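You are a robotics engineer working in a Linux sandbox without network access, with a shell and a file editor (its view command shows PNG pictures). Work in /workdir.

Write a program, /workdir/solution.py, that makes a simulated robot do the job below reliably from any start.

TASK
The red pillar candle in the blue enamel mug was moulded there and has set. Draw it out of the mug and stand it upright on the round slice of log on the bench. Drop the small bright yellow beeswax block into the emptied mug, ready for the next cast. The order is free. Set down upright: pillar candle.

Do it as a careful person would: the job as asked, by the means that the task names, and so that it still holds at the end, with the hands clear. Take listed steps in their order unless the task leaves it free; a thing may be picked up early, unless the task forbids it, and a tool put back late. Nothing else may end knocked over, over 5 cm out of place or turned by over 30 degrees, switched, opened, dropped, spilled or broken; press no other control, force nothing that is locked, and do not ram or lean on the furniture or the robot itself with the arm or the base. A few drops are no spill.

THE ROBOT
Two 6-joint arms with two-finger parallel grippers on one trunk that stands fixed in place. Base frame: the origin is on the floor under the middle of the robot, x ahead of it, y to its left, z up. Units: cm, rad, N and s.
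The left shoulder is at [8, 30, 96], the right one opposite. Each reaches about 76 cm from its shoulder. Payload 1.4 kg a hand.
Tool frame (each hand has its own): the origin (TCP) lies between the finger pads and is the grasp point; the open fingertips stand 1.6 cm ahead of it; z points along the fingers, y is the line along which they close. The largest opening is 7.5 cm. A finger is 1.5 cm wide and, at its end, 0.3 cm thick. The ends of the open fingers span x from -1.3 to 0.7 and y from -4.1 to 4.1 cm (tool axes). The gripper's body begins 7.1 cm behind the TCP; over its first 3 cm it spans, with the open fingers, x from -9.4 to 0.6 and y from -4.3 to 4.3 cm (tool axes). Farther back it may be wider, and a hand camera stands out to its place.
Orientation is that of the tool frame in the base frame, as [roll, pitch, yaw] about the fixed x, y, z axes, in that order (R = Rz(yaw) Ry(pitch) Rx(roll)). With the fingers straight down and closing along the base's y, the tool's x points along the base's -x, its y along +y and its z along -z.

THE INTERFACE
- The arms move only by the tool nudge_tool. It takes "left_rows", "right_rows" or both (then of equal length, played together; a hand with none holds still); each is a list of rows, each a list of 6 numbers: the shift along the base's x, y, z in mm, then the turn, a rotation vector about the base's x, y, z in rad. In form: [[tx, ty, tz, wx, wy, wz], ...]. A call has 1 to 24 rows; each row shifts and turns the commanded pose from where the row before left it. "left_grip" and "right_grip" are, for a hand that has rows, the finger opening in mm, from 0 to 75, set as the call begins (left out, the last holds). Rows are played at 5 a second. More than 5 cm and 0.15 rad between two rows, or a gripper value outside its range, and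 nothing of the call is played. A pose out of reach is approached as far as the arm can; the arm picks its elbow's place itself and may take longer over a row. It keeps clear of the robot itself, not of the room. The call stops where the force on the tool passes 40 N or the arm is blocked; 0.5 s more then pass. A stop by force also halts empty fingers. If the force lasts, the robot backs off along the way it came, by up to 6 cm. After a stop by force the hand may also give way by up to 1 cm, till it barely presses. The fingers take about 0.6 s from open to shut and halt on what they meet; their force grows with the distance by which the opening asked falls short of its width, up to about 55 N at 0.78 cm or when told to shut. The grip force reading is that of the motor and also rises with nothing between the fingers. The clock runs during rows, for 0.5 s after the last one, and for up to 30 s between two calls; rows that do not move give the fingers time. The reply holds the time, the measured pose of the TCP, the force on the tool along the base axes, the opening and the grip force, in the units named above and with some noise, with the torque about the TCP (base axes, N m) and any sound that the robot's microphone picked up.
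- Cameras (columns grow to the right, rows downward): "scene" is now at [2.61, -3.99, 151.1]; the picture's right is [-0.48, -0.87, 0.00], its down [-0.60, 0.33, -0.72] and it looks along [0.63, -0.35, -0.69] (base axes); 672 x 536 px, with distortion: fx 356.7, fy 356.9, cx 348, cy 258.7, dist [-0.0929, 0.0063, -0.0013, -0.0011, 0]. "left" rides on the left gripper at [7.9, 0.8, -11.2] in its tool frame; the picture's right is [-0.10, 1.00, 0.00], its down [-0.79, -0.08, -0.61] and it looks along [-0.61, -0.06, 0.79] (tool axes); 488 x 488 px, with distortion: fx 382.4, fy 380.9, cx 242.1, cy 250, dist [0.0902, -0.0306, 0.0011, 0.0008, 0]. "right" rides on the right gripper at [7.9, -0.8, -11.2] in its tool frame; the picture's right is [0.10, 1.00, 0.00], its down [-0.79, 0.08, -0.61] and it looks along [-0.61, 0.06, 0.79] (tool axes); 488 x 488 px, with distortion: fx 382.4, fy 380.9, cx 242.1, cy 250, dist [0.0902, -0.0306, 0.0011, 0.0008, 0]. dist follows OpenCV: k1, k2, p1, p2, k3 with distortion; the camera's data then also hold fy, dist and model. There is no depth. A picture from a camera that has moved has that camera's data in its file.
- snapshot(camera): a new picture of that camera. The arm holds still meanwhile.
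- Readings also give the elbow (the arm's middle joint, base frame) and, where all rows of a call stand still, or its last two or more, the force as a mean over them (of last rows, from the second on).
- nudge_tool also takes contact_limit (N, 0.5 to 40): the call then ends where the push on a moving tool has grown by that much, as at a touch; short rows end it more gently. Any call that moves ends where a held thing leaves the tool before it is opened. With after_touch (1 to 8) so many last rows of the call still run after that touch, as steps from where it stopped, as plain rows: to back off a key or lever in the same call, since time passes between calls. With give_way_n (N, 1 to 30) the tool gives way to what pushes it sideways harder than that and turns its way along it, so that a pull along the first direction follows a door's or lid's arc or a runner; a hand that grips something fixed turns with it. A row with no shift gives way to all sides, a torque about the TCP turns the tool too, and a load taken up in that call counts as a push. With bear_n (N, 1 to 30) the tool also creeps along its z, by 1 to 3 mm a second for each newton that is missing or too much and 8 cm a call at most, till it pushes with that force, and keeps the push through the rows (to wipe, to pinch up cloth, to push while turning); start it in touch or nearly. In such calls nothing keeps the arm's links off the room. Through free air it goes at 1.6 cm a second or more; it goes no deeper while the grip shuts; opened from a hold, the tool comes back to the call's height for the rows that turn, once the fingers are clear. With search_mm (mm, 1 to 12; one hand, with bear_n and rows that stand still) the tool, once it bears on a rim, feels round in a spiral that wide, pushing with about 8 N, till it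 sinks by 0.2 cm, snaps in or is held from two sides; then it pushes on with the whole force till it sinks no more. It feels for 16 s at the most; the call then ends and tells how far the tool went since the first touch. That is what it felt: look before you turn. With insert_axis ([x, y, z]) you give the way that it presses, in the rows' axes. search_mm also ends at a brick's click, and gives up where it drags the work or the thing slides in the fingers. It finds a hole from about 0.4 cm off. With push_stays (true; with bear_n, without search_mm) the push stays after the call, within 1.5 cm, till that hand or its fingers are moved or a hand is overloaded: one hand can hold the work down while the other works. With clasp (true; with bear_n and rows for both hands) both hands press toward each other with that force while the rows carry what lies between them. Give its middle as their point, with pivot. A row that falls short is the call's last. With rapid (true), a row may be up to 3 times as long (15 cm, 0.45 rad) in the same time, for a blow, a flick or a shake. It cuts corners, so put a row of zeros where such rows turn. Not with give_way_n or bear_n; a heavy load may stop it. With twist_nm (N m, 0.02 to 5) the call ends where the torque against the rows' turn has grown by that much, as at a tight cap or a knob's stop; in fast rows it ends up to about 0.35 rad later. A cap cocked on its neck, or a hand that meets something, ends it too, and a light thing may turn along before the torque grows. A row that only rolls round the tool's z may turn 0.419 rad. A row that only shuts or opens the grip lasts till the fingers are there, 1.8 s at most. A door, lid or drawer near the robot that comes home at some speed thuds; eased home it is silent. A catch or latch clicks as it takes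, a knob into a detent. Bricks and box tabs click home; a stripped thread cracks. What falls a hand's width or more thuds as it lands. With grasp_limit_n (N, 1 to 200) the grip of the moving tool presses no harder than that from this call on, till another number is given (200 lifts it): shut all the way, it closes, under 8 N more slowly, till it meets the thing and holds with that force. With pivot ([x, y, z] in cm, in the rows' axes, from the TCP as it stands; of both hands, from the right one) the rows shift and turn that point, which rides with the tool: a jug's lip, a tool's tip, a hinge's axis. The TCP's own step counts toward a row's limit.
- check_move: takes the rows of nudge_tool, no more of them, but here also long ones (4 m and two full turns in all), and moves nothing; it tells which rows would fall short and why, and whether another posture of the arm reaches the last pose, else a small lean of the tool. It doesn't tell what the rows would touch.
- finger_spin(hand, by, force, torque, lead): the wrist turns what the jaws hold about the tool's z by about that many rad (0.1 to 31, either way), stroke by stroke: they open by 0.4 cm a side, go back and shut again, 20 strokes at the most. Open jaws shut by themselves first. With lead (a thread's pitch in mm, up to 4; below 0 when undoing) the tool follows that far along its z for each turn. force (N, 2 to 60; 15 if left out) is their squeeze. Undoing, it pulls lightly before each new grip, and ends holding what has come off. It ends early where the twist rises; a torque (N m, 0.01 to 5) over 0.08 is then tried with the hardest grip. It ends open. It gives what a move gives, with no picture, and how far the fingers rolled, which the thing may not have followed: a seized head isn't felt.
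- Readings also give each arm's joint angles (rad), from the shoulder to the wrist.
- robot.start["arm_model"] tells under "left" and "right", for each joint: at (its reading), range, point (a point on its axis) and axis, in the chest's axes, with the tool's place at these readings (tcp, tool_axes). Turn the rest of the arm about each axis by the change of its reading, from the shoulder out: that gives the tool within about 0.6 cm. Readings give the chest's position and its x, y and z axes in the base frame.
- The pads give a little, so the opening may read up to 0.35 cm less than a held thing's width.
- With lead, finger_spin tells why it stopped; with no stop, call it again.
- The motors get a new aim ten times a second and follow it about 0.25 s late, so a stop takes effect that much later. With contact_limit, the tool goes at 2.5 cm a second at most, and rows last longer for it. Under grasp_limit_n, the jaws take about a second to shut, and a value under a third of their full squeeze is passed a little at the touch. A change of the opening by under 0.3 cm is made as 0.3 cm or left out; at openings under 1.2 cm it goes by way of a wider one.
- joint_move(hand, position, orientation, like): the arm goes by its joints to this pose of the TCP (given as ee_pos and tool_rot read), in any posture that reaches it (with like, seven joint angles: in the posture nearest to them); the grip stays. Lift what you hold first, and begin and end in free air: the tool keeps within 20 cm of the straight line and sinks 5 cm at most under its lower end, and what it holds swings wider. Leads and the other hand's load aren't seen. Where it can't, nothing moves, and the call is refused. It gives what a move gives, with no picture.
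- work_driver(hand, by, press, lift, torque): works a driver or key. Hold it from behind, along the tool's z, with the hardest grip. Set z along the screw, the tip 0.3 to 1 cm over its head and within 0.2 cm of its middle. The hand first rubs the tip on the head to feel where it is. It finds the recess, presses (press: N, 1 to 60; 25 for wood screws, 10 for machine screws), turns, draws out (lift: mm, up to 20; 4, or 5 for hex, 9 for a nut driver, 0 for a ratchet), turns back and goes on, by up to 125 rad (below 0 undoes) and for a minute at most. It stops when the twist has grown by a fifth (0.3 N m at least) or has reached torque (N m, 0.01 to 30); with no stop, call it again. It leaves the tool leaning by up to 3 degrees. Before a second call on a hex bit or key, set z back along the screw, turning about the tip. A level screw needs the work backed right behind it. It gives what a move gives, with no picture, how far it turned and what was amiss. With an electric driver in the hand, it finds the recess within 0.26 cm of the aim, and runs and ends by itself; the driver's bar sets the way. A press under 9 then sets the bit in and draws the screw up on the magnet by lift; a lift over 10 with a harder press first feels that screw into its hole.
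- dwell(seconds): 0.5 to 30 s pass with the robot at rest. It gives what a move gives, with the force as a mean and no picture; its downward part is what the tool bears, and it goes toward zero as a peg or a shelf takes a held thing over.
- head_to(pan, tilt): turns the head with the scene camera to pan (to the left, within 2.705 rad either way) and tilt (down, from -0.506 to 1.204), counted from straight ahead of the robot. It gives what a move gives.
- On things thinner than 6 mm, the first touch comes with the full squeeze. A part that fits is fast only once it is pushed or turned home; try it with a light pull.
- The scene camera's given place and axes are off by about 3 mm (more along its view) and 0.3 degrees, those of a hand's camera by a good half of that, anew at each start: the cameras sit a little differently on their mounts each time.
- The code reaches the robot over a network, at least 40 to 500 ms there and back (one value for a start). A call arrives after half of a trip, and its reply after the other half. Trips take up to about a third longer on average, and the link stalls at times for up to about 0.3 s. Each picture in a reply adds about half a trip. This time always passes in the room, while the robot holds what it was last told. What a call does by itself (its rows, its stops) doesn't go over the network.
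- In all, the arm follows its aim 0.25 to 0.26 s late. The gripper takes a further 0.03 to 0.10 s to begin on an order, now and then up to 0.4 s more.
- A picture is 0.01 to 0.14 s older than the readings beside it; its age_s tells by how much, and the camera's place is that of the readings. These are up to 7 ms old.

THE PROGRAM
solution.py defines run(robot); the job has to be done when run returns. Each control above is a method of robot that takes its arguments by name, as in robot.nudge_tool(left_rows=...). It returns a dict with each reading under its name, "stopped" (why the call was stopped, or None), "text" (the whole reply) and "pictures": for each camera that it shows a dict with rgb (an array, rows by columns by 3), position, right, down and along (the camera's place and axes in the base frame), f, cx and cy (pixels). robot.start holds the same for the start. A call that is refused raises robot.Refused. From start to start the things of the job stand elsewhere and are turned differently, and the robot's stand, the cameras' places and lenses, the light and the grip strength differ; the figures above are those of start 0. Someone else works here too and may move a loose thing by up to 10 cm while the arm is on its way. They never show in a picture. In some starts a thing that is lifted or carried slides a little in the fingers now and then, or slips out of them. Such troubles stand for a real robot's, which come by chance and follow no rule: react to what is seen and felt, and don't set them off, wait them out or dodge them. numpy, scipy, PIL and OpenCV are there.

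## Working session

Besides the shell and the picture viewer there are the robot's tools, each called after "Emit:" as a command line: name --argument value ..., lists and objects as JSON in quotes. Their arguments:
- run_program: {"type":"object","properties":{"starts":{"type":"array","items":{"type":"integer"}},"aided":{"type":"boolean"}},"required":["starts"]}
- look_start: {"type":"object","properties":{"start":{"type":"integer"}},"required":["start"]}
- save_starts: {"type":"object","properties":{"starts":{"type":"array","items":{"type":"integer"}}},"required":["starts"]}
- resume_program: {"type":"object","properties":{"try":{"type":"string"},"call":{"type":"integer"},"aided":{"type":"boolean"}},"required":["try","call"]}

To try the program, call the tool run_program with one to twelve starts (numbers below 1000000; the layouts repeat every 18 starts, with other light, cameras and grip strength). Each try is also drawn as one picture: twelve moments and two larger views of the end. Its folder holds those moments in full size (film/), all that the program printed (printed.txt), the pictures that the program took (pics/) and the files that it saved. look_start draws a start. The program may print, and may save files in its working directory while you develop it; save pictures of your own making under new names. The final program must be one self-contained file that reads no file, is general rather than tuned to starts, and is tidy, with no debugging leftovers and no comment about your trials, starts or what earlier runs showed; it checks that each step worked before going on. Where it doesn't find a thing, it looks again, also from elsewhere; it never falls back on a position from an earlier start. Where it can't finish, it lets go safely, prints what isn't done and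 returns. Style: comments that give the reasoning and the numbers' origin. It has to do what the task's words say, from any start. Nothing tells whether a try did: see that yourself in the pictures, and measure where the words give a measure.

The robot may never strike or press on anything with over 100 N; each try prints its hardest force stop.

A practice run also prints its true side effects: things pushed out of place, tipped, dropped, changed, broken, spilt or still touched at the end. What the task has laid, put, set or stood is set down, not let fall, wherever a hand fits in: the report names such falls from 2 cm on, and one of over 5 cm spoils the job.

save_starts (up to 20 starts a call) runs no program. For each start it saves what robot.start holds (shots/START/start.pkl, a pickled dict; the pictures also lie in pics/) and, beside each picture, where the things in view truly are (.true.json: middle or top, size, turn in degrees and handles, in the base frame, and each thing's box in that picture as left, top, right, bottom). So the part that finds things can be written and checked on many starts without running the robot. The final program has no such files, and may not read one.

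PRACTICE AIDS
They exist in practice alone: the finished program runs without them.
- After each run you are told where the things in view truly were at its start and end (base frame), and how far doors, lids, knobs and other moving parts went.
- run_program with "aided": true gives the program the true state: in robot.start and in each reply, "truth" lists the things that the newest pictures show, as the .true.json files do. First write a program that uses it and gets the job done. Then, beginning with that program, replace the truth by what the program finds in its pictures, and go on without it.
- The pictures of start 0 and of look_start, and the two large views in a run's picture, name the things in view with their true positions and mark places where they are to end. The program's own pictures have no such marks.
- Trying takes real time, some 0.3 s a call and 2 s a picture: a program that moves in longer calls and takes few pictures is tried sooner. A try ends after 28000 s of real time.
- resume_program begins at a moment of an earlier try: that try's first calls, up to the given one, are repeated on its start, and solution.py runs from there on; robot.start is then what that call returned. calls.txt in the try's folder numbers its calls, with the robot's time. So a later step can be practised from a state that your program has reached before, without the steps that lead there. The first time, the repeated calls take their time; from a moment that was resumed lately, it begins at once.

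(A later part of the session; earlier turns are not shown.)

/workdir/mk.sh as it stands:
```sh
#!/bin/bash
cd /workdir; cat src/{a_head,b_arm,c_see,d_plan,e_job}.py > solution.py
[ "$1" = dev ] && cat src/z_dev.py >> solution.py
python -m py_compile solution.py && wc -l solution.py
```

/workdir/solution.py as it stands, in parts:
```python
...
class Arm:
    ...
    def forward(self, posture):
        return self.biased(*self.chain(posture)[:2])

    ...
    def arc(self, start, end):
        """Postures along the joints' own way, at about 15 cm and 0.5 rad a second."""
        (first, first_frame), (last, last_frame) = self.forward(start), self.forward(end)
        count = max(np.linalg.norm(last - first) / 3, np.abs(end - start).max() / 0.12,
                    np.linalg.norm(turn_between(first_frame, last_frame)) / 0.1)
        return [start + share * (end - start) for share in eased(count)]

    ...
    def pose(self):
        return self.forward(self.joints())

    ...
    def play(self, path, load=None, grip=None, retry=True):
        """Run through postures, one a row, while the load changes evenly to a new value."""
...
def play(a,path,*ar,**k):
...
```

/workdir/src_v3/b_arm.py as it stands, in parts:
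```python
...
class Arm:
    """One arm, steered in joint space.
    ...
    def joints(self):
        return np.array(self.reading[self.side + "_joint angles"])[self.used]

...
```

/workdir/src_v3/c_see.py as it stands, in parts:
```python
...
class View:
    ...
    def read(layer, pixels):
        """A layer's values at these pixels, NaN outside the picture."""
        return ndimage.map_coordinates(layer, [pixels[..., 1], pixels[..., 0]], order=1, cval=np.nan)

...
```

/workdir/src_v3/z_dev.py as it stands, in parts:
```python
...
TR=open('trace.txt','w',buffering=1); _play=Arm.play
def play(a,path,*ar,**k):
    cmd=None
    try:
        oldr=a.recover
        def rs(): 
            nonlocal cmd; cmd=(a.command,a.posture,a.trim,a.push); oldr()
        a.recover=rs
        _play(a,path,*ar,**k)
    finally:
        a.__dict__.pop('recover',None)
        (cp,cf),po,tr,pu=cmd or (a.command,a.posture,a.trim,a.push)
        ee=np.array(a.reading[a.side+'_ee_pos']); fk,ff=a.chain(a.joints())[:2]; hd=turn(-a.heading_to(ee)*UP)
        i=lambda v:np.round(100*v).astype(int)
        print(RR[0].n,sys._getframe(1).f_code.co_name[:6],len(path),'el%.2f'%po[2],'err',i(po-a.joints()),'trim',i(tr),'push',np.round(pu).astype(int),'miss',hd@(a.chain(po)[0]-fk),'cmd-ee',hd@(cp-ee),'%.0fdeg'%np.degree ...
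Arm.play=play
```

View /workdir/tmp_a.png

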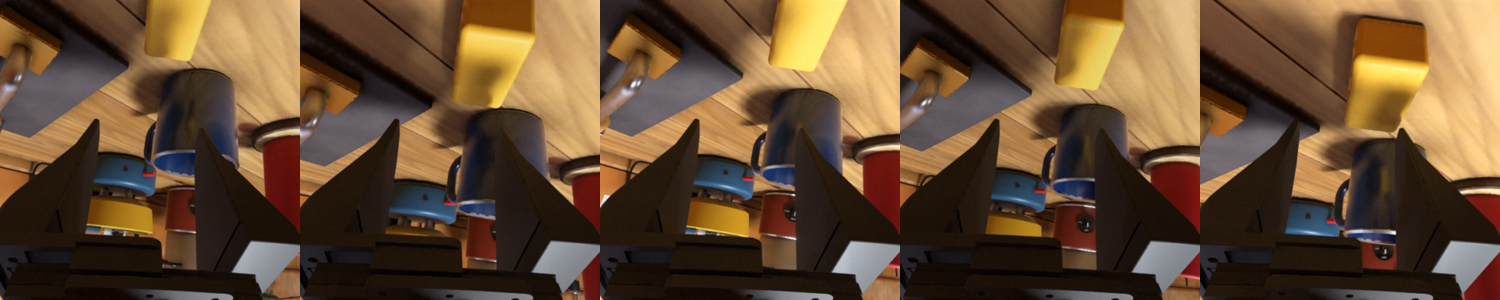

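Emit:
run_program --starts '[781539]' --aided true

```text
start 781539: the program ran to its end; ended at 145 s after 93 calls; force stops 0; side effects: none; picture: runs/025_start781539/film.png
truly, at the start (base frame, cm): pillar candle middle [63.0, -17.1, 99.6], turned -90.0 degrees; plain log slice middle [59.0, -1.4, 92.7], turned -65.0 degrees; beeswax block middle [57.3, -27.0, 93.5], turned -142.0 degrees; wicked candle jar middle [60.0, 18.9, 95.5], turned -90.0 degrees; enamel mug middle [64.9, -17.1, 96.3], turned 0.0 degrees; beeswax block middle [68.6, 32.0, 73.0], turned -98.0 degrees; beeswax block middle [68.5, 23.1, 73.0], turned -100.0 degrees; beeswax block middle [68.5, 41.1, 73.0], turned -100.0 degrees; birdhouse front middle [60.0, 63.0, 92.9], turned 2.0 degrees; electric branding iron middle [79.2, -33.0, 95.6], turned 0.0 degrees; craft drawer middle [73.3, 6.0, 74.5], slid to 0.0 (shut 0.0, open 42.0)
truly, at the end (base frame, cm): pillar candle middle [59.2, -1.4, 100.4], turned -73.0 degrees; plain log slice middle [59.0, -1.4, 92.7], turned -65.0 degrees; beeswax block middle [62.7, -17.0, 95.8], turned -167.0 degrees; old horseshoe middle [59.7, -53.0, 92.5], turned -90.0 degrees; birdhouse front middle [60.0, 63.0, 92.9], turned 2.0 degrees; wicked candle jar middle [60.0, 18.9, 95.5], turned -90.0 degrees
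truly, parts that move: craft drawer slides from 0 (shut) to 420 (open) mm: 0 at the start, 0 to 0 on the way, 0 at the end; branding iron switch turns from 0 (shut) to 50 (open) degrees: -0 at the start, -0 to -0 on the way, -0 at the end; tumbler lid turns from 0 (shut) to 100 (open) degrees: -0 at the start, -0 to -0 on the way, -0 at the end; wax melter dial turns from 0 (shut) to 90 (open) degrees: 0 at the start, 0 to 0 on the way, 0 at the end; wax spigot turns from 0 (shut) to 80 (open) degrees: 0 at the start, 0 to 0 on the way, 0 at the end; tumbler switch turns from 0 (shut) to 50 (open) degrees: 0 at the start, 0 to 0 on the way, 0 at the end; wire wheel switch turns from 0 (shut) to 50 (open) degrees: -0 at the start, -0 to -0 on the way, -0 at the end
Looking again: the right arm stopped: stopped in row 4 (right hand): the arm was blocked; the commanded pose is now the measured one
Done: the candle stands on the log and the block is in the mug.
```

```bash
cd /workdir && sed -n '/survey/,$p' runs/025_start781539/out.txt | tail -n +9 | cut -c1-200; echo; awk '$1>=31 && $1<=62' runs/025_start781539/trace.txt | cut -c1-210
```

```text
31 survey C [ 62.9 -16.6  92.6] M [ 62.9 -16.6] B [ 57.3 -26.9  93.5] L [58.8 -1.2] fill False | C[ 63.2 -16.7  92.6]t0 M[ 62.9 -17. ]y-1 B[ 57.3 -27.   93.5]t0 L[59.  -1.4]
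34   fit align take_candle 70 [-0.1  0.2 -0.2] [-0.  1.  0.] s1.00
36   fit align take_candle 70 [-0.1 -0.1 -0.1] [ 0.  1. -0.] s1.00
38   fit align take_candle 70 [ 0.2 -0.1 -0. ] [ 0. -1. -0.] s0.97
40   took right pitch 20 below 3.6 tilt 0 sw (0, 0) cost 0 to [58.8 -1.2 93.4] bias [ 2.6 -0.3  1.1]
43   hold slid 0.0 below 3.6 foot [ 63.  -16.7  95.5] w 6.14 | C[ 63.  -16.5  95.1]t0 M[ 63.  -16
45   hold slid 0.0 below 3.6 foot [ 62.9 -16.6  98.2] w 6.14 | C[ 62.9 -16.5  97.8]t1 M[ 63.  -16
49   hold slid 0.0 below 3.6 foot [58.7 -1.4 96.7] w 6.14 | C[58.9 -2.  96.4]t1 M[ 63.  -16.8]
58 survey C [59.3 -1.2 93.4] M [ 63.1 -16.7] B [ 57.3 -26.9  93.5] L [58.7 -1.2] fill False | C[59.2 -1.4 93.4]t0 M[ 63.  -16.8]y-2 B[ 57.3 -27.   93.5]t0 L[59.  -1.4]
66   fit align take_block 70 [ 0.1 -1.7 -0.4] [-2.  0. -0.] s1.00
72   fit align take_block 70 [ 0.2  0.1 -0.1] [-0. -1. -0.] s1.00
77   took block right size 3.6 op 6.2 z [ 0.3  0.3 -0.9] drop 9 lay False cost 4 w 3.56
82   fit sight_mug drop_block 30 [-0.1  0.2 -0.7] [ 2. -1. -1.] s0.71
82   fit align sight_mug 70 [-1.7  0.9  0.9] [2. 2. 1.] s0.96
87   release [ 63.4 -17.  102.7] | C[59.2 -1.4 93.4]t0 M[ 62.6 -17.1]y-2 B[ 62.4 -17.4  99.9]t56 L[59.  -1.4]
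93 survey C [59.2 -1.2 93.4] M [ 62.9 -16.9] B None L [58.7 -1.2] fill True | C[59.2 -1.4 93.4]t0 M[ 62.7 -17.1]y-2 B[ 62.7 -17.   95.8]t46 L[59.  -1.4]

32 travel 13 el1.96 err [ 1 -1  0  0  0  0] trim [0 0 0 0 0 0] push [ 1  1  1 -1  0 -1] miss [-0.1  0.3  0.4] cmd-ee [ 0.1  0.4 -0.3] 1deg fk-ee [ 0. -0.  0.] F [-5.7 -1.1 -1.3] 
33 approa 3 el2.02 err [0 0 0 0 0 0] trim [0 0 0 0 0 0] push [ 1  1  1 -1  0 -1] miss [-0.1  0.1  0.1] cmd-ee [ 0.1  0.2 -0.6] 1deg fk-ee [0. 0. 0.] F [-0.6 -1.2  2.5] 
35 glide 6 el1.87 err [0 0 0 1 0 0] trim [0 0 0 0 0 0] push [ 1  1 -1 -1  0  0] miss [-0.1 -0.  -0.1] cmd-ee [ 0.3  0.1 -0.1] 0deg fk-ee [ 0. -0. -0.] F [-5.3 -0.1 -1.7] 
37 glide 5 el1.73 err [0 0 0 0 0 0] trim [0 0 0 0 0 0] push [ 0  1 -1  1  0  1] miss [-0.  -0.1  0.2] cmd-ee [ 0.1  0.1 -0.2] 1deg fk-ee [-0.  0. -0.] F [-7.5  0.6 -2. ] 
39 glide 5 el1.63 err [0 0 0 0 0 0] trim [0 0 0 0 0 0] push [ 0  1 -1 -1  1  1] miss [-0.1 -0.  -0.1] cmd-ee [ 0.2 -0.  -0.2] 0deg fk-ee [ 0.  0. -0.] F [-6.4 -0.3 -1.9] 
40 grip 4 el1.63 err [ 0  0  0  1 -1  0] trim [0 0 0 0 0 0] push [ 0  1 -1 -1  1  1] miss [-0.1  0.1 -0.1] cmd-ee [ 0.2  0.  -0.2] 0deg fk-ee [ 0. -0.  0.] F [-4.4 -0.4 -0.3] 
41 lift_c 5 el1.63 err [ 0  0  1  1 -1  0] trim [0 0 0 0 0 0] push [ 0  1 -1 -1  1  1] miss [-0.2  0.  -0.3] cmd-ee [ 0.5 -0.   3.8] 6deg fk-ee [ 0. -0. -0.] F [ 2.6 -0.1 -0.9] 
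42 glide 5 el1.53 err [0 0 0 1 0 0] trim [0 0 0 0 0 0] push [ 0 -1 -1  1  1  1] miss [-0.   0.1  0.1] cmd-ee [0.5 0.2 4.3] 7deg fk-ee [0.  0.1 0. ] F [-3.3  0.8 -5.7] 
44 glide 5 el1.41 err [ 0  0 -1  1 -1  0] trim [0 0 0 0 0 0] push [ 0 -1 -1  1  1  1] miss [-0.  -0.   0.4] cmd-ee [ 0.4 -0.   4.6] 7deg fk-ee [ 0. -0.  0.] F [-2.6 -0.1 -5.4] 
47 swing_ 21 el1.38 err [ 0  0 -1  0  0  0] trim [0 0 0 0 0 0] push [ 1  1 -1  1  1  1] miss [0.  0.2 0.3] cmd-ee [0.5 0.2 4.4] 7deg fk-ee [ 0.   0.  -0.1] F [-4.6  0.2 -6.3] 
50 glide 5 el1.47 err [0 0 0 1 0 0] trim [0 0 0 0 0 0] push [ 1  1  1 -1  1  1] miss [-0.1 -0.1 -0.1] cmd-ee [ 0.5 -0.   4.1] 7deg fk-ee [ 0.1  0.  -0.1] F [ 3.4  0.1 -2.1] 
51 glide 6 el1.53 err [0 1 1 1 0 0] trim [0 0 0 0 0 0] push [ 1  1  1 -1  1  1] miss [-0.2  0.1 -1. ] cmd-ee [ 0.4 -0.   3.3] 6deg fk-ee [ 0.  -0.1  0.1] F [ 5.7 -0.7 -0.1] 
52 stand_ 8 el1.53 err [0 0 0 3 0 0] trim [0 0 0 0 0 0] push [ 1  1  1 -1  1  1] miss [-0.2 -0.2 -0.7] cmd-ee [-0.1  0.  -1.6] 2deg fk-ee [ 0.  0. -0.] F [-3.6  0.5  0.9] 
53 relax 2 el1.53 err [0 0 0 0 0 0] trim [0 0 0 0 0 0] push [0 0 0 0 0 0] miss [-0.   0.  -0.1] cmd-ee [-0.   0.1 -0.1] 0deg fk-ee [ 0.   0.1 -0. ] F [1.4 0.3 1. ] 
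54 grip 4 el1.53 err [0 0 0 0 0 0] trim [0 0 0 0 0 0] push [0 0 0 0 0 0] miss [ 0.   0.  -0.1] cmd-ee [ 0.   0.1 -0.1] 0deg fk-ee [-0.   0.1  0. ] F [ 1.8 -0.4  1.3] 
55 glide 8 el1.89 err [ 0  0 -1 -1  0  0] trim [0 0 0 0 0 0] push [ 1 -1  1  1  0  0] miss [ 0.2 -0.   0.4] cmd-ee [-0.2  0.   0.3] 0deg fk-ee [ 0. -0. -0.] F [ 4.9 -0.7  1. ] 
56 withdr 3 el1.84 err [ 0  0  0 -1  0  0] trim [0 0 0 0 0 0] push [ 1 -1 -1  1  0  0] miss [0.1 0.  0.2] cmd-ee [-0.1  0.1  0.9] 1deg fk-ee [ 0.  -0.  -0.1] F [-2.4  0.3 -3.2] 
57 travel 17 el1.88 err [0 1 0 0 0 1] trim [0 0 0 0 0 0] push [-1 -1  1  1  0  0] miss [ 0.1 -0.  -0.1] cmd-ee [-0.3 -0.1 -0.2] 1deg fk-ee [ 0. -0. -0.] F [2.2 0.8 3. ] 
59 grip 4 el1.88 err [ 0  1 -1  0  0  1] trim [0 0 0 0 0 0] push [-1 -1  1  1  0  0] miss [ 0.2 -0.   0.1] cmd-ee [-0.2 -0.1 -0.1] 1deg fk-ee [ 0.  0. -0.] F [0.9 1.5 0.8] 
60 travel 15 el0.49 err [ 0  3 -3  3  0 -1] trim [0 0 0 0 0 0] push [ 1  1 -1  1 -1 -1] miss [-0.2  0.1 -0.6] cmd-ee [-0.2  0.3 -1.1] 2deg fk-ee [ 0.  0. -0.] F [-10.5  -0.3  -5.4] 
61 approa 3 el0.49 err [ 0  0 -1  7  0  0] trim [0 0 0 0 0 0] push [ 1  1 -1  1 -1 -1] miss [-1.5  0.1 -0.6] cmd-ee [-1.5  0.3 -1. ] 5deg fk-ee [ 0. -0.  0.] F [-12.5   0.8  -7.3] 
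62 settle 2 el0.49 err [0 0 1 8 0 0] trim [ 0  0 -1  6  0  0] push [ 1  1 -1  1 -1 -1] miss [-1.9  0.1 -1.2] cmd-ee [-3.2  0.4 -1.9] 9deg fk-ee [ 0. -0.  0.] F [-11.1   1.6  -8.9] 
```

```bash
cd /workdir && awk '$1>=60 && $1<=80' runs/025_start781539/trace.txt | cut -c1-190; python - <<'EOF'
import pickle,numpy as np
s=pickle.load(open('shots/15/start.pkl','rb'))
m=s['arm_model']['right']
for k in m: print(k,np.round(m[k],3).tolist())
EOF
ls *.py; cat fake.py
```

```text
60 travel 15 el0.49 err [ 0  3 -3  3  0 -1] trim [0 0 0 0 0 0] push [ 1  1 -1  1 -1 -1] miss [-0.2  0.1 -0.6] cmd-ee [-0.2  0.3 -1.1] 2deg fk-ee [ 0.  0. -0.] F [-10.5  -0.3  -5.4] 
61 approa 3 el0.49 err [ 0  0 -1  7  0  0] trim [0 0 0 0 0 0] push [ 1  1 -1  1 -1 -1] miss [-1.5  0.1 -0.6] cmd-ee [-1.5  0.3 -1. ] 5deg fk-ee [ 0. -0.  0.] F [-12.5   0.8  -7.3] 
62 settle 2 el0.49 err [0 0 1 8 0 0] trim [ 0  0 -1  6  0  0] push [ 1  1 -1  1 -1 -1] miss [-1.9  0.1 -1.2] cmd-ee [-3.2  0.4 -1.9] 9deg fk-ee [ 0. -0.  0.] F [-11.1   1.6  -8.9] 
63 settle 2 el0.49 err [ 0 -1 -3  4  0  0] trim [0 0 0 7 0 0] push [ 1  1  1  1 -1 -1] miss [-0.7  0.   1.2] cmd-ee [-2.5  0.4 -0.2] 6deg fk-ee [-0.   0.   0.1] F [10.1 -0.3  0.9] 
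64 settle 2 el0.49 err [ 0  3 -1  6  0  0] trim [ 0  0 -1  7  0  0] push [ 1 -1 -1  1 -1 -1] miss [-1.   0.  -1.6] cmd-ee [-2.7  0.4 -1.1] 7deg fk-ee [ 0.  0. -0.] F [-9.4  0.9 -8. ] 
65 settle 2 el0.49 err [ 0 -1  1  7  0  0] trim [ 0  1 -2  7  0  0] push [ 1  1 -1  1  1 -1] miss [-1.8  0.2 -0.7] cmd-ee [-3.2  0.3 -1.5] 9deg fk-ee [ 0. -0.  0.] F [-7.3  1.6 -6.7] 
67 glide 5 el0.49 err [0 1 0 5 0 0] trim [ 0  0 -2  2  0  0] push [ 1  1 -1 -1  1 -1] miss [-1.  -0.  -0.8] cmd-ee [-0.8  0.1 -0.7] 3deg fk-ee [ 0.  0. -0.] F [ 3.1 -1.6  1.6] 
68 settle 2 el0.49 err [ 0  0 -1  4  0  0] trim [ 0  1 -2  3  0  0] push [ 1  1 -1  1  1 -1] miss [-0.8  0.   0.2] cmd-ee [-1.3  0.1 -0.3] 3deg fk-ee [ 0.  -0.   0.1] F [ 1.9 -1.2  1.3] 
69 settle 2 el0.49 err [ 0  2 -2  4  0  0] trim [ 0  1 -3  7  0  0] push [ 1 -1 -1  1 -1 -1] miss [-0.6  0.1 -0.6] cmd-ee [-1.8  0.2  0.2] 4deg fk-ee [ 0.  -0.   0.1] F [-8.  -0.2 -6.3] 
70 settle 2 el0.49 err [0 0 0 6 0 0] trim [ 0  1 -5  7  0  0] push [ 1  1 -1  1 -1  1] miss [-1.4  0.1 -0.8] cmd-ee [-2.4  0.2 -1. ] 7deg fk-ee [ 0. -0. -0.] F [-7.2  0.7 -5. ] 
71 settle 2 el0.49 err [ 0 -2 -1  7  0  0] trim [ 0  2 -5  7  0  0] push [ 1  1  1  1 -1  1] miss [-1.7  0.1  0.7] cmd-ee [-3.   0.3 -0.3] 7deg fk-ee [-0.  -0.  -0.1] F [-16.9   2.4 -12.4] 
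73 glide 6 el0.66 err [ 0 -3  0  1  1  1] trim [0 1 0 0 0 0] push [ 1  1  1 -1  1  1] miss [-0.2  0.1  1.3] cmd-ee [-0.1  0.2  0.3] 0deg fk-ee [0. 0. 0.] F [ 9.5 -1.   2.7] 
74 settle 2 el0.66 err [ 0 -2  2 -2 -1  0] trim [0 0 0 0 1 0] push [ 1 -1  1  1  1  1] miss [ 0.3 -0.1  0.5] cmd-ee [-0.1  0.1  0.8] 1deg fk-ee [ 0.  0. -0.] F [10.6 -2.5  1. ] 
75 settle 2 el0.66 err [ 0  1 -1  0 -1  0] trim [ 0 -2  2  0  0  0] push [-1 -1  1 -1 -1 -1] miss [0.2 0.  0. ] cmd-ee [ 0.1 -0.   0.7] 1deg fk-ee [ 0.   0.  -0.1] F [-3.7  0.1 -1.1] 
76 grip 4 el0.66 err [ 0  1 -1  0 -1  0] trim [ 0 -2  2  0  0  0] push [-1 -1  1 -1 -1 -1] miss [ 0.1  0.  -0.1] cmd-ee [ 0.1 -0.1  0.7] 1deg fk-ee [ 0.  0. -0.] F [ 1.7 -0.1  0.1] 
77 glide 4 el0.49 err [0 4 1 3 0 0] trim [0 0 0 0 0 0] push [-1 -1 -1  1 -1 -1] miss [-0.6  0.2 -2.3] cmd-ee [-0.6  0.1 -1.2] 3deg fk-ee [ 0. -0. -0.] F [-9.5  0.9 -4. ] 
78 glide 4 el0.49 err [ 0  0  1  5  0 -1] trim [0 0 0 0 0 0] push [-1 -1 -1  1 -1 -1] miss [-1.3  0.  -0.9] cmd-ee [-1.4 -0.1  0.2] 2deg fk-ee [ 0. -0. -0.] F [-7.5  0.8 -6.2] 
79 withdr 5 el0.49 err [ 0 -2  3  1  0  0] trim [0 0 0 0 0 0] push [-1 -1 -1 -1 -1  1] miss [-0.7  0.  -0.2] cmd-ee [-0.4 -0.1  1.2] 1deg fk-ee [ 0. -0.  0.] F [-0.5 -0.1 -3.4] 
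80 travel 11 el1.61 err [0 0 1 0 0 0] trim [0 0 0 0 0 0] push [ 1 -1  1 -1  1  1] miss [-0.   0.  -0.3] cmd-ee [0.  0.2 0.6] 1deg fk-ee [0. 0. 0.] F [ 6.2 -1.2  2.3] 
at [-0.005, 0.468, 0.0, 1.632, 1.038, 1.565, -0.005]
range [[-2.583, 3.019], [-1.536, 2.059], [0.0, 0.0], [0.035, 3.054], [-1.536, 1.536], [0.035, 3.107], [-2.059, 2.059]]
point [[6.0, -30.0, -4.09], [8.0, -30.01, 0.0], [8.0, -30.01, 0.0], [19.91, -30.07, 23.56], [44.09, -30.19, 16.37], [48.06, -30.22, 8.99], [44.12, -30.17, 5.44]]
axis [[0.0, 0.0, 1.0], [0.005, 1.0, 0.0], [0.0, 0.0, 0.0], [0.005, 1.0, 0.0], [0.005, 1.0, 0.0], [-1.0, 0.005, -0.003], [0.003, 0.006, -1.0]]
endm.py
exp_lib.py
fake.py
good_v3.py
kin.py
mont.py
sheet.py
solution.py
t1.py
t10.py
t11.py
t12.py
t13.py
t14.py
t15.py
t16.py
t17.py
t18.py
t19.py
t2.py
t20.py
t21.py
t22.py
t23.py
t24.py
t3.py
t4.py
t5.py
t6.py
t7.py
t8.py
t9.py
# offline motion test: perfect arms, scene from the truth, random tool bias learnt at the first look
import sys,pickle,json,time,traceback
exec(''.join(open(f'/workdir/src/{n}.py').read() for n in ('a_head','b_arm','c_see','d_plan','e_job')))
np.set_printoptions(precision=1,suppress=True,linewidth=170)
class W: pass
def trial(a):
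    s,seed=a; rng=np.random.default_rng(seed*100+s); J=float(sys.argv[2])
    r=W(); r.start=pickle.load(open(f'/workdir/shots/{s}/start.pkl','rb'))
    T={t['name']:t for t in json.load(open(f'shots/{s}/pics/000_scene.true.json'))['things'] if 'centre' in t and t['centre'][2]>85}
    w=W(); jit=lambda:np.r_[rng.uniform(-J,J,2),0]
    w.candle=np.array(T['pillar candle']['centre'])-[0,0,7]+jit(); w.candle[2]=92.6; w.mug=at_height(w.candle,92); w.log=at_height(T['plain log slice']['centre'],LOG_TOP)+jit()
    b=T.get('beeswax block') or BL[s]; w.block=Block(np.array(b['centre'])+jit(),turn((np.radians(b['yaw'])+rng.uniform(-J,J)*.3)*UP)); w.filled=False; w.held=None
    edge=45 if s==0 else 55 if s in (1,3,13,17) else 50
    out=[]; job=Job(r); w.gap=99; w.low=999; w.rows=0; w.jump=0
    for arm in job.arms:
        rot=rng.normal(0,[.015,.045,.04]); arm.truebias=(np.cross(rot,-WRIST)+rng.normal(0,.3,3)+[0,0,rng.normal(-.4,.5)],turn(rot)) if seed else arm.bias
    def play(self,path,load=None,grip=None):
        for p in path:
            w.jump=max(w.jump,np.abs(p-self.posture).max()); self.posture=p; w.rows+=1
            pose=self.forward(p)
            if job.scene:
                wd=w.width if w.held=='block' else OPEN
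                g=clearance(*pose,wd,job.scene.posts(('block','candle','rim','mug') if w.step=='c' else ('block','rim','mug') if w.held else ('block',)) )
                if w.step=='c' or True: w.gap=min(w.gap,g)
                w.low=min(w.low,headroom(*pose,tips=False))
        if load is not None: self.load=load
        if grip==0: w.held='candle' if w.step=='c' else 'block'; w.width=6.4 if w.step=='c' else 3.6; w.rel=self.forward(self.posture)
        elif grip and w.held:
            p,f=self.forward(self.posture)
            if w.held=='candle':
                c=p+f@w.rel[1].T@(w.candle-w.rel[0]); w.candle=at_height(c,LOG_TOP if apart(c,w.log)<4 else 92.6 if apart(c,w.mug)<1 else BENCH); out.append(f'{self.side[0]}C{c[0]:.0f},{c[1]:.0f}p{np.degrees(-np.arcsin(f[2,2])):.0f}')
            else:
                Rm=f@w.rel[1].T; w.block=Block(p+Rm@(w.block.centre-w.rel[0]),Rm@w.block.frame)
                out.append(f'{self.side[0]}B{np.degrees(np.arcsin(abs(w.block.frame[2,0]))):.0f}')
                if apart(w.block.centre,w.mug)<3: w.filled=True; w.block=None
                else: w.block=Block(at_height(w.block.centre,93.5),turn(np.arctan2(w.block.frame[1,0],w.block.frame[0,0])*UP))
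            w.held=None
    Arm.play=play; Arm.joints=lambda self:getattr(self,'posture',self.zero); Arm.holds=lambda self,size:w.held is not None
    V=W(); V.red=V.yellow=V.blue=np.zeros((9,9)); Arm.look=lambda self:V
    def align(arm,*a,**k): arm.bias=arm.truebias
    Job.align=staticmethod(align); Job.check_hold=staticmethod(lambda plan:0); Job.head_view=lambda s,p:None
    g=globals(); g['find_log']=lambda *a:None; g['match']=lambda *a,**k:Match(0,np.zeros((1,6)),np.zeros(1))
    def init(sc,view,last):
        sc.candle,sc.mug,sc.log,sc.block,sc.filled=w.candle,w.mug,w.log,w.block,w.filled; sc.emptied=apart(w.candle,w.mug)>2; sc.edge=edge+1; sc.room=np.full((len(AREA_X),len(AREA_Y)),50.)
    Scene.__init__=init
    w.step='c'; t=time.time(); job.survey()
    for i in range(7):
        st=job.next_step()
        if st is None: break
        w.step='c' if 'candle' in st.__name__ else 'b'
        try: st()
        except Setback as e:
            m='!'+str(e)[:20]+'@'+traceback.extract_tb(e.__traceback__)[-2].name
            if m in out: break
            out.append(m)
        job.survey()
    return f"{s}/{seed} {'OK ' if not job.undone() else 'FAIL'} {' '.join(out)} gap {w.gap:.1f} low {w.low:.1f} jump {w.jump:.2f} rows {w.rows} {time.time()-t:.0f}s".replace('[ ','[').replace('  ',' ')
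BL={}
import glob
for d in glob.glob('runs/0[01]*/log.pkl'):
    s=int(d.split('start')[1].split('/')[0])
    if not any('beeswax block'==t['name'] and t['centre'][2]>85 for t in json.load(open(f'shots/{s}/pics/000_scene.true.json'))['things']) and s not in BL:
        try: BL[s]=pickle.load(open(d,'rb'))[0]['truth']['beeswax block']
        except Exception: pass
if __name__=='__main__':
    from multiprocessing import Pool
    S=eval(sys.argv[3]) if len(sys.argv)>3 else range(18)
    with Pool(2,maxtasksperchild=1) as p:
        for o in p.imap(trial,[(s,k) for s in S for k in eval(sys.argv[1])],1): print(o)Traceback (most recent call last):
  File "<stdin>", line 4, in <module>
    return _wrapfunc(a, 'round', decimals=decimals, out=out)
    return _wrapit(obj, method, *args, **kwds)
    result = getattr(arr, method)(*args, **kwds)
numpy._core._exceptions._UFuncOutputCastingError: Cannot cast ufunc 'multiply' output from dtype('float64') to dtype('bool') with casting rule 'same_kind'
```

```bash
cd /workdir && python - <<'EOF'
p='src/z_dev.py'
s=open(p).read()
s=s.replace("'el%.2f'%po[2],'err'","'q',i(po),'err'")
s=s.replace("Arm.play=play","""        if np.abs(po-a.joints()).max()>0.05: print('   TXT',a.reading['text'][:700].replace('\\n',' | '),file=TR)
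Arm.play=play""")
open(p,'w').write(s)
EOF
./mk.sh dev; cat runs/025_start781539/calls.txt | sed -n 58,62p
```

```text
1378 solution.py
58 93.4 s snapshot
59 95.7 s nudge_tool
60 99.3 s nudge_tool
61 100.6 s nudge_tool
62 101.6 s nudge_tool
```

Emit:
run_program --starts '[233871]' --aided true

```text
start 233871: the program ran to its end; ended at 131 s after 71 calls; force stops 0; side effects: none; picture: runs/026_start233871/film.png
truly, at the start (base frame, cm): pillar candle middle [63.0, -17.1, 99.6], turned -90.0 degrees; plain log slice middle [59.0, -1.4, 92.7], turned -65.0 degrees; beeswax block middle [57.3, -27.0, 93.5], turned -142.0 degrees; wicked candle jar middle [60.0, 18.9, 95.5], turned -90.0 degrees; enamel mug middle [64.9, -17.1, 96.3], turned 0.0 degrees; beeswax block middle [68.6, 32.0, 73.0], turned -98.0 degrees; beeswax block middle [68.5, 23.1, 73.0], turned -100.0 degrees; beeswax block middle [68.5, 41.1, 73.0], turned -100.0 degrees; beeswax block middle [68.3, 14.2, 73.0], turned -97.0 degrees; electric branding iron middle [79.2, -33.0, 95.6], turned 0.0 degrees; craft drawer middle [73.3, 6.0, 74.5], slid to 0.0 (shut 0.0, open 42.0)
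truly, at the end (base frame, cm): pillar candle middle [59.8, -1.6, 100.4], turned -73.0 degrees; plain log slice middle [59.0, -1.4, 92.7], turned -65.0 degrees; beeswax block middle [62.7, -17.6, 95.9], turned -175.0 degrees; old horseshoe middle [59.7, -53.0, 92.5], turned -90.0 degrees; birdhouse front middle [60.0, 63.0, 92.9], turned 2.0 degrees; wicked candle jar middle [60.0, 18.9, 95.5], turned -90.0 degrees; enamel mug middle [64.4, -17.5, 96.3], turned -3.0 degrees
truly, parts that move: craft drawer slides from 0 (shut) to 420 (open) mm: 0 at the start, 0 to 0 on the way, 0 at the end; wire wheel switch turns from 0 (shut) to 50 (open) degrees: -0 at the start, -0 to -0 on the way, -0 at the end; branding iron switch turns from 0 (shut) to 50 (open) degrees: -0 at the start, -0 to -0 on the way, -0 at the end; tumbler switch turns from 0 (shut) to 50 (open) degrees: 0 at the start, 0 to 0 on the way, 0 at the end; tumbler lid turns from 0 (shut) to 100 (open) degrees: -0 at the start, -0 to -0 on the way, -0 at the end; wax melter dial turns from 0 (shut) to 90 (open) degrees: 0 at the start, 0 to 0 on the way, 0 at the end; wax spigot turns from 0 (shut) to 80 (open) degrees: 0 at the start, 0 to 0 on the way, 0 at the end
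Done: the candle stands on the log and the block is in the mug.
```

```bash
cd /workdir && tail -9 runs/026_start233871/out.txt | cut -c1-170; awk '$1>=36 || $1=="TXT"' runs/026_start233871/trace.txt | sed 's/push \[[^]]*\]//; s/fk-ee \[[^]]*\]//; s/  */ /g' | cut -c1-520 | head -32
```

```text
29   hold slid 0.0 below 3.6 foot [59.2 -1.6 97.1] w 6.1 | C[59.1 -2.  96.8]t2 M[ 62.7 -17.3]
38 survey C [60.1 -1.8 93.4] M [ 63.  -17.5] B [ 57.5 -27.3  93.5] L [58.9 -1.6] fill False | C[59.8 -1.6 93.4]t0 M[ 62.7 -17.3]y-3 B[ 57.3 -27.   93.5]t0 L[59.  -1.4]
46   fit align take_block 70 [-0.  -1.5 -0.7] [-2.  0. -0.] s1.00
49   fit align take_block 70 [ 0.2  0.2 -0.2] [ 0. -1.  0.] s1.00
56   took block right size 3.6 op 6.2 z [ 0.3  0.3 -0.9] drop 9 lay False cost 5 w 3.58
61   fit sight_mug drop_block 30 [-0.1 -0.1 -0.4] [ 2. -1. -1.] s0.71
61   fit align sight_mug 70 [-1.6  0.6  1.2] [3. 2. 0.] s1.00
65   release [ 63.6 -17.3 102.5] | C[59.8 -1.6 93.4]t0 M[ 62.5 -17.5]y-3 B[ 62.3 -17.8  99.9]t56 L[59.  -1.4]
71 survey C [60.1 -1.8 93.4] M [ 62.8 -17.6] B None L [58.9 -1.6] fill True | C[59.8 -1.6 93.4]t0 M[ 62.5 -17.4]y-3 B[ 62.7 -17.6  95.9]t50 L[59.  -1.4]
36 withdr 3 q [ 51 8 184 -13 157 -2] err [0 0 0 0 0 0] trim [0 0 0 0 0 0] miss [-0. 0.1 0.1] cmd-ee [-0.2 0.1 0.9] 1deg F [-1.1 0.1 -3.6] 
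37 travel 17 q [-58 -42 188 70 157 -1] err [0 0 0 0 1 0] trim [0 0 0 0 0 0] miss [ 0.1 -0. -0. ] cmd-ee [-0.3 -0.1 -0.2] 1deg F [2.2 1.4 1. ] 
39 grip 4 q [-58 -42 188 70 157 -1] err [0 0 0 0 0 0] trim [0 0 0 0 0 0] miss [ 0.2 -0. 0.1] cmd-ee [-0.3 -0.1 -0.1] 1deg F [0.9 0.5 0.8] 
40 travel 14 q [ 0 78 49 136 125 -61] err [ 0 -1 2 3 0 -1] trim [0 0 0 0 0 0] miss [-0.9 0.1 -0.4] cmd-ee [-1. 0.3 -0.7] 3deg F [-11. 0.6 -5.9] 
41 approa 3 q [ 0 82 49 137 125 -61] err [ 0 -2 -1 7 0 0] trim [0 0 0 0 0 0] miss [-1.7 0.1 1. ] cmd-ee [-1.7 0.3 0.5] 3deg F [-8.8 1.2 -6.9] 
 TXT time: 79.3 | left_ee_pos: [32.33, 47.83, 108.89] | left_tool_rot: [3.141, 0.874, -2.534] | left_force: [-0.2, 0.3, 0.0] | left_wrist_torque: [-0.01, 0.01, -0.02] | left_width: 7.51 | left_grasp_force: 0.1 | left_joint angles: [-0.59, -0.387, 0.0, 1.908, 0.747, 1.585, 0.012] | left_elbow: [-0.58, 25.62, 120.4] | right_ee_pos: [58.59, -27.16, 102.4] | right_tool_rot: [-3.079, 0.588, -2.43] | right_force: [-8.9, 0.7, -6.9] | right_wrist_torque: [-0.11, -0.63, -0.03] | right_width: 6.19 | right_grasp_force: 0.0 | 
42 settle 2 q [ 0 82 49 137 125 -61] err [0 0 2 6 0 0] trim [ 0 -1 -1 6 0 0] miss [-1.6 0. -1.1] cmd-ee [-3.2 0.3 -0.1] 6deg F [ 7.4 -0. 0.6] 
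 TXT time: 80.7 | left_ee_pos: [32.33, 47.83, 108.89] | left_tool_rot: [3.141, 0.874, -2.534] | left_force: [0.8, -0.4, -0.6] | left_wrist_torque: [0.01, -0.02, 0.0] | left_width: 7.51 | left_grasp_force: 0.0 | left_joint angles: [-0.59, -0.387, 0.0, 1.908, 0.747, 1.585, 0.012] | left_elbow: [-0.58, 25.62, 120.4] | right_ee_pos: [58.47, -27.11, 104.32] | right_tool_rot: [-3.049, 0.621, -2.41] | right_force: [7.4, 0.4, 0.6] | right_wrist_torque: [-0.03, -0.81, -0.05] | right_width: 6.19 | right_grasp_force: 0.1 | ri
43 settle 2 q [ 0 82 49 137 125 -61] err [0 1 3 7 0 0] trim [ 0 -1 0 7 0 0] miss [-1.9 0.1 -2. ] cmd-ee [-3.9 0.3 -1.7] 10deg F [-0.1 1. -3.1] 
 TXT time: 82.1 | left_ee_pos: [32.33, 47.83, 108.89] | left_tool_rot: [3.141, 0.874, -2.534] | left_force: [-0.5, 0.3, 0.2] | left_wrist_torque: [0.03, 0.03, 0.01] | left_width: 7.51 | left_grasp_force: 0.0 | left_joint angles: [-0.59, -0.387, 0.0, 1.908, 0.747, 1.585, 0.012] | left_elbow: [-0.58, 25.62, 120.4] | right_ee_pos: [58.77, -27.11, 105.29] | right_tool_rot: [-3.021, 0.646, -2.391] | right_force: [-0.2, 1.0, -3.1] | right_wrist_torque: [0.0, -1.18, -0.04] | right_width: 6.19 | right_grasp_force: 0.0 | ri
44 settle 2 q [ 0 82 49 137 125 -61] err [ 0 -2 0 6 0 0] trim [ 0 -1 2 7 0 0] miss [-1.6 0.1 0.5] cmd-ee [-3.7 0.3 -1.2] 9deg F [ 1.6 -0.2 -1.5] 
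 TXT time: 83.4 | left_ee_pos: [32.33, 47.83, 108.89] | left_tool_rot: [3.141, 0.874, -2.534] | left_force: [0.2, -0.1, -0.3] | left_wrist_torque: [0.01, 0.01, -0.01] | left_width: 7.51 | left_grasp_force: 0.1 | left_joint angles: [-0.59, -0.387, 0.0, 1.908, 0.747, 1.585, 0.012] | left_elbow: [-0.58, 25.62, 120.4] | right_ee_pos: [58.46, -27.18, 102.8] | right_tool_rot: [-3.077, 0.593, -2.422] | right_force: [1.6, -0.1, -1.5] | right_wrist_torque: [0.0, -1.0, -0.03] | right_width: 6.19 | right_grasp_force: 0.0 | ri
45 settle 2 q [ 0 82 49 137 125 -61] err [0 0 0 6 0 0] trim [ 0 -1 2 7 0 0] miss [-1.4 0.1 -0.3] cmd-ee [-3.8 0.4 -0.6] 8deg F [ 7.1 0.3 -0.9] 
 TXT time: 85.0 | left_ee_pos: [32.33, 47.83, 108.89] | left_tool_rot: [3.141, 0.874, -2.534] | left_force: [0.1, 0.5, 0.8] | left_wrist_torque: [0.01, -0.01, 0.02] | left_width: 7.51 | left_grasp_force: 0.0 | left_joint angles: [-0.59, -0.387, 0.0, 1.908, 0.747, 1.585, 0.012] | left_elbow: [-0.58, 25.62, 120.4] | right_ee_pos: [58.27, -27.22, 103.63] | right_tool_rot: [-3.066, 0.604, -2.418] | right_force: [7.1, 0.7, -0.9] | right_wrist_torque: [-0.02, -0.93, 0.04] | right_width: 6.19 | right_grasp_force: 0.1 | ri
47 glide 6 q [ 1 88 52 132 129 -63] err [ 0 -1 -1 2 0 0] trim [0 0 0 1 0 0] miss [-0.2 -0.1 0.7] cmd-ee [-0.2 0.1 -0.3] 1deg F [ 8.3 -0.8 3.5] 
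48 settle 2 q [ 1 88 52 132 129 -63] err [ 0 1 -1 1 0 0] trim [0 0 0 1 0 0] miss [-0.1 0. -0.1] cmd-ee [-0.4 0.1 0.6] 0deg F [11.7 -2.6 2.9] 
50 glide 6 q [ 3 83 78 108 129 -60] err [ 0 -1 1 1 0 0] trim [0 0 0 0 0 0] miss [-0.4 0. -0.1] cmd-ee [-0.3 0.2 0.2] 0deg F [ 7.9 -0.5 3.5] 
51 settle 2 q [ 3 83 78 108 129 -60] err [ 0 1 -3 1 0 0] trim [ 0 -1 1 0 0 0] miss [0.4 0. 0.5] cmd-ee [-0.3 0.2 0.6] 0deg F [ 5. -1.2 1. ] 
52 settle 2 q [ 3 83 78 108 129 -60] err [ 0 1 -3 1 0 0] trim [0 0 0 1 0 0] miss [ 0.4 -0. 0.4] cmd-ee [0.1 0.2 0.1] 0deg F [-3.9 0.4 -2.1] 
53 settle 2 q [ 3 83 78 108 129 -60] err [ 0 -1 3 -2 0 0] trim [ 0 0 -2 2 0 0] miss [-0.1 -0. -0.3] cmd-ee [-0.1 0.1 -0.3] 1deg F [2.7 0. 2.6] 
54 settle 2 q [ 3 83 78 108 129 -60] err [ 0 -1 1 -1 0 0] trim [ 0 0 -1 1 0 0] miss [-0.1 -0. 0.1] cmd-ee [0. 0.1 0.8] 1deg F [ 8.2 -0.6 2. ] 
55 grip 4 q [ 3 83 78 108 129 -60] err [0 0 0 0 0 0] trim [ 0 0 -1 1 0 0] miss [-0. -0.1 0.1] cmd-ee [0.1 0. 0.9] 1deg F [ 4.2 -1. 0.1] 
56 glide 4 q [ 3 88 61 120 129 -60] err [ 0 0 -2 0 0 0] trim [0 0 0 0 0 0] miss [ 0.2 -0.1 0.5] cmd-ee [0.3 0.1 0.4] 1deg F [-12.4 1.1 -6.1] 
57 glide 4 q [ 1 86 49 134 128 -62] err [ 0 0 -1 4 0 0] trim [0 0 0 0 0 0] miss [-0.7 0.2 -0. ] cmd-ee [-0.7 0. 1. ] 0deg F [11.1 -0.9 3.1] 
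58 withdr 5 q [ 1 77 49 131 128 -60] err [ 0 -1 3 2 0 0] trim [0 0 0 0 0 0] miss [-0.7 0. -0.8] cmd-ee [-0.5 -0. 0.5] 0deg F [ 4.7 -0.3 0.8] 
59 travel 11 q [ 10 13 165 24 160 -4] err [0 0 0 0 0 0] trim [0 0 0 0 0 0] miss [-0. 0. -0.2] cmd-ee [0. 0.1 0.7] 1deg F [ 6.8 -0.2 1.9] 
60 approa 3 q [ 10 13 165 24 160 -4] err [ 0 0 -1 1 0 0] trim [0 0 0 0 0 0] miss [-0. -0. 0.] cmd-ee [0. 0.1 1. ] 2deg F [ 6.1 -0.1 2.3] 
62 glide 10 q [ 22 25 179 -40 157 0] err [ 0 -1 0 0 0 0] trim [0 0 0 0 0 0] miss [-0.1 0.1 0.3] cmd-ee [0.1 0.3 0.1] 1deg F [-3.8 -0.6 1.7] 
63 settle 2 q [ 22 25 179 -40 157 0] err [0 0 0 0 0 0] trim [0 0 0 0 0 0] miss [-0.1 0.1 0.2] cmd-ee [-0.1 0.3 1.9] 2deg F [ 1.9 -0. -2.8] 
64 glide 10 q [ 22 32 192 -59 157 0] err [0 0 0 1 0 0] trim [0 0 0 0 0 0] miss [-0.1 -0.1 -0.2] cmd-ee [ 0. 0.1 -0.3] 0deg F [ 0.1 -0.5 3.3] 
66 grip 4 q [ 22 32 192 -59 157 0] err [0 0 0 1 0 0] trim [0 0 0 0 0 0] miss [-0.1 -0.2 -0.2] cmd-ee [ 0.1 0.1 -0.3] 0deg F [-0.7 -1.4 1.3] 
67 glide 5 q [ 22 14 204 -52 157 0] err [ 0 -1 0 0 1 0] trim [0 0 0 0 0 0] miss [-0.2 -0.2 0.2] cmd-ee [-0.5 0.1 0.1] 0deg F [ 5.6 -0.7 1.1] 
```

```bash
cd /workdir && cat src/{a_head,b_arm,c_see}.py > solution.py && cat >> solution.py <<'EOF'

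def run(robot):
    np.set_printoptions(precision=2,suppress=True,linewidth=170)
    out=open('out.txt','w',buffering=1)
    a=Arm(robot,'right')
    def go(q):
        a.play(a.arc(a.posture,np.array(q,float))+[np.array(q,float)]*2)
    for sign,q2,q3 in ((1,-0.3,1.3),(-1,-0.1,2.3)):
      for q5,q6 in ((1.57,0),(1.25,-0.6),(1.25,0),(0.9,-0.9),(0.5,-1.2),(1.9,0.6),(2.25,0.9),(2.65,1.2)):
        res=[]
        try:
            go([-0.5,q2,q3,sign*0.8,q5,q6])
            for q4 in np.arange(0.9,1.5,0.07):
                a.play([np.array([-0.5,q2,q3,sign*q4,q5,q6])]*2)
                j=a.joints(); res.append(j[3])
                if abs(j[3]-sign*q4)>0.04: break
            print(sign,q5,q6,'asked %.2f'%q4,'got',j,'tq',a.reading['right_wrist_torque'],'at',a.pose()[0].round(),file=out)
            go([-0.5,q2,q3,sign*0.8,q5,q6])
        except Setback as e:
            print(sign,q5,q6,'setback',e,a.joints(),file=out)
EOF
python - <<'EOF'
import pickle,numpy as np
exec(open('solution.py').read())
class R: start=pickle.load(open('shots/15/start.pkl','rb'))
a=Arm(R,'right')
for sign,q2,q3 in ((1,-0.3,1.3),(-1,-0.1,2.3)):
  for q5,q6 in ((1.57,0),(0.5,-1.2),(2.65,1.2)):
    print([a.forward(np.array([-0.5,q2,q3,sign*q4,q5,q6]))[0].round().tolist() for q4 in (0.8,1.48)])
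EOF
```

```text
[[36.0, -46.0, 130.0], [26.0, -41.0, 118.0]]
[[38.0, -33.0, 134.0], [31.0, -29.0, 124.0]]
[[26.0, -55.0, 134.0], [19.0, -52.0, 124.0]]
[[47.0, -53.0, 112.0], [43.0, -50.0, 128.0]]
[[49.0, -39.0, 114.0], [44.0, -36.0, 126.0]]
[[36.0, -61.0, 114.0], [32.0, -59.0, 126.0]]
```

Emit:
run_program --starts '[0]' --aided true

```text
start 0: the program ran to its end; ended at 265 s after 178 calls; force stops 0; side effects: none; picture: runs/027_start0/film.png
truly, at the start (base frame, cm): pillar candle middle [58.0, -23.1, 99.6], turned -90.0 degrees; plain log slice middle [59.9, -5.5, 92.7], turned 13.0 degrees; beeswax block middle [55.1, -35.5, 93.5], turned -56.0 degrees; enamel mug middle [59.9, -23.1, 96.3], turned 0.0 degrees; wicked candle jar middle [55.0, 12.9, 95.5], turned -90.0 degrees; old horseshoe middle [54.7, -58.0, 92.5], turned -90.0 degrees
truly, at the end (base frame, cm): pillar candle middle [58.0, -23.1, 99.6], turned -90.0 degrees; plain log slice middle [59.9, -5.5, 92.7], turned 13.0 degrees; beeswax block middle [55.1, -35.5, 93.5], turned -56.0 degrees; old horseshoe middle [54.7, -58.0, 92.5], turned -90.0 degrees; wicked candle jar middle [55.0, 12.9, 95.5], turned -90.0 degrees; polish slurry jug middle [56.0, -85.8, 96.0], turned -90.0 degrees
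truly, parts that move: wire brush wheel turns from 0 (shut) to 360 (open) degrees: 0 at the start, 0 to 0 on the way, 0 at the end
```

```bash
cd /workdir && cat runs/027_*/out.txt
```

```text
1 1.57 0 asked 1.46 got [-0.5  -0.3   1.28  1.47  1.57  0.01] tq [-0.04, 0.05, 0.06] at [ 26. -41. 119.]
1 1.25 -0.6 asked 1.46 got [-0.5  -0.32  1.3   1.46  1.25 -0.6 ] tq [-0.05, -0.03, 0.02] at [ 28. -39. 119.]
1 1.25 0 asked 1.46 got [-0.51 -0.32  1.3   1.46  1.24  0.  ] tq [0.01, -0.01, -0.04] at [ 28. -36. 119.]
1 0.9 -0.9 asked 1.46 got [-0.5  -0.32  1.3   1.46  0.9  -0.9 ] tq [-0.1, -0.05, -0.02] at [ 30. -35. 121.]
1 0.5 -1.2 asked 1.46 got [-0.5  -0.31  1.29  1.45  0.5  -1.19] tq [0.01, 0.01, 0.02] at [ 31. -29. 124.]
1 1.9 0.6 asked 1.46 got [-0.5  -0.32  1.31  1.45  1.91  0.61] tq [-0.02, -0.06, -0.01] at [ 25. -44. 119.]
1 2.25 0.9 asked 1.46 got [-0.5  -0.31  1.29  1.46  2.25  0.9 ] tq [-0.01, -0.04, -0.06] at [ 23. -48. 121.]
1 2.65 1.2 asked 1.46 got [-0.5  -0.31  1.29  1.47  2.65  1.21] tq [-0.03, -0.09, -0.02] at [ 19. -52. 124.]
-1 1.57 0 asked 1.46 got [-0.5  -0.09  2.31 -1.46  1.57 -0.01] tq [-0.05, -0.01, -0.04] at [ 43. -50. 127.]
-1 1.25 -0.6 asked 1.46 got [-0.5  -0.09  2.31 -1.46  1.25 -0.61] tq [0.01, 0.02, -0.04] at [ 44. -48. 127.]
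-1 1.25 0 asked 1.46 got [-0.5  -0.08  2.31 -1.46  1.25  0.  ] tq [-0.04, 0.0, 0.03] at [ 45. -45. 126.]
-1 0.9 -0.9 asked 1.46 got [-0.5  -0.09  2.31 -1.46  0.89 -0.91] tq [0.04, -0.01, -0.02] at [ 45. -43. 127.]
-1 0.5 -1.2 asked 1.46 got [-0.5  -0.09  2.32 -1.45  0.5  -1.22] tq [-0.01, 0.0, -0.05] at [ 45. -37. 125.]
-1 1.9 0.6 asked 1.46 got [-0.5  -0.08  2.31 -1.46  1.9   0.6 ] tq [-0.01, 0.02, -0.01] at [ 41. -53. 127.]
-1 2.25 0.9 asked 1.46 got [-0.5  -0.08  2.31 -1.46  2.25  0.9 ] tq [-0.02, -0.03, 0.01] at [ 38. -56. 127.]
-1 2.65 1.2 asked 1.46 got [-0.5  -0.08  2.3  -1.47  2.65  1.19] tq [0.01, 0.05, -0.01] at [ 32. -59. 125.]
```

```bash
cd /workdir && cat src/{a_head,b_arm,c_see}.py > solution.py && cat >> solution.py <<'EOF'

def run(robot):
    np.set_printoptions(precision=2,suppress=True,linewidth=170)
    out=open('out.txt','w',buffering=1)
    print(robot.start['arm_model']['right']['range'],file=out)
    a=Arm(robot,'right')
    def go(q):
        a.play(a.arc(a.posture,np.array(q,float))+[np.array(q,float)]*2)
    go([-0.25,-0.3,1.6,0.8,1.57,0])
    for q2,q3,q5,q6 in ((-0.3,1.3,1.57,0),(-0.3,1.3,1.25,-0.6),(0.2,0.9,1.25,-0.6),(0.5,0.7,1.25,-0.6),(0.6,0.6,1.25,-0.6),(0.75,0.49,1.25,-0.6),(0.75,0.49,1.57,0),(0.3,0.49,1.25,-0.6)):
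        res=[]
        try:
            go([-0.25,q2,q3,0.9,q5,q6])
            for q4 in np.arange(1.04,1.5,0.07):
                q=np.array([-0.25,q2,q3,q4,q5,q6])
                a.play([q]*3)
                j=a.joints(); res.append(j[3])
                if abs(j[3]-q4)>0.06: break
            print(q2,q3,q5,'asked %.2f'%q4,'got',j,np.array(res),'tq',a.reading['right_wrist_torque'],a.reading['right_force'],'at',a.pose()[0].round(),file=out)
            print('    ',robot.check_move(right_rows=[[0.0]*6])['text'][:250].replace('\n',' | '),file=out)
            go([-0.25,q2,q3,0.9,q5,q6])
        except Setback as e:
            print(q2,q3,'setback',e,a.joints(),file=out)
EOF
```

```text
(no output)
```

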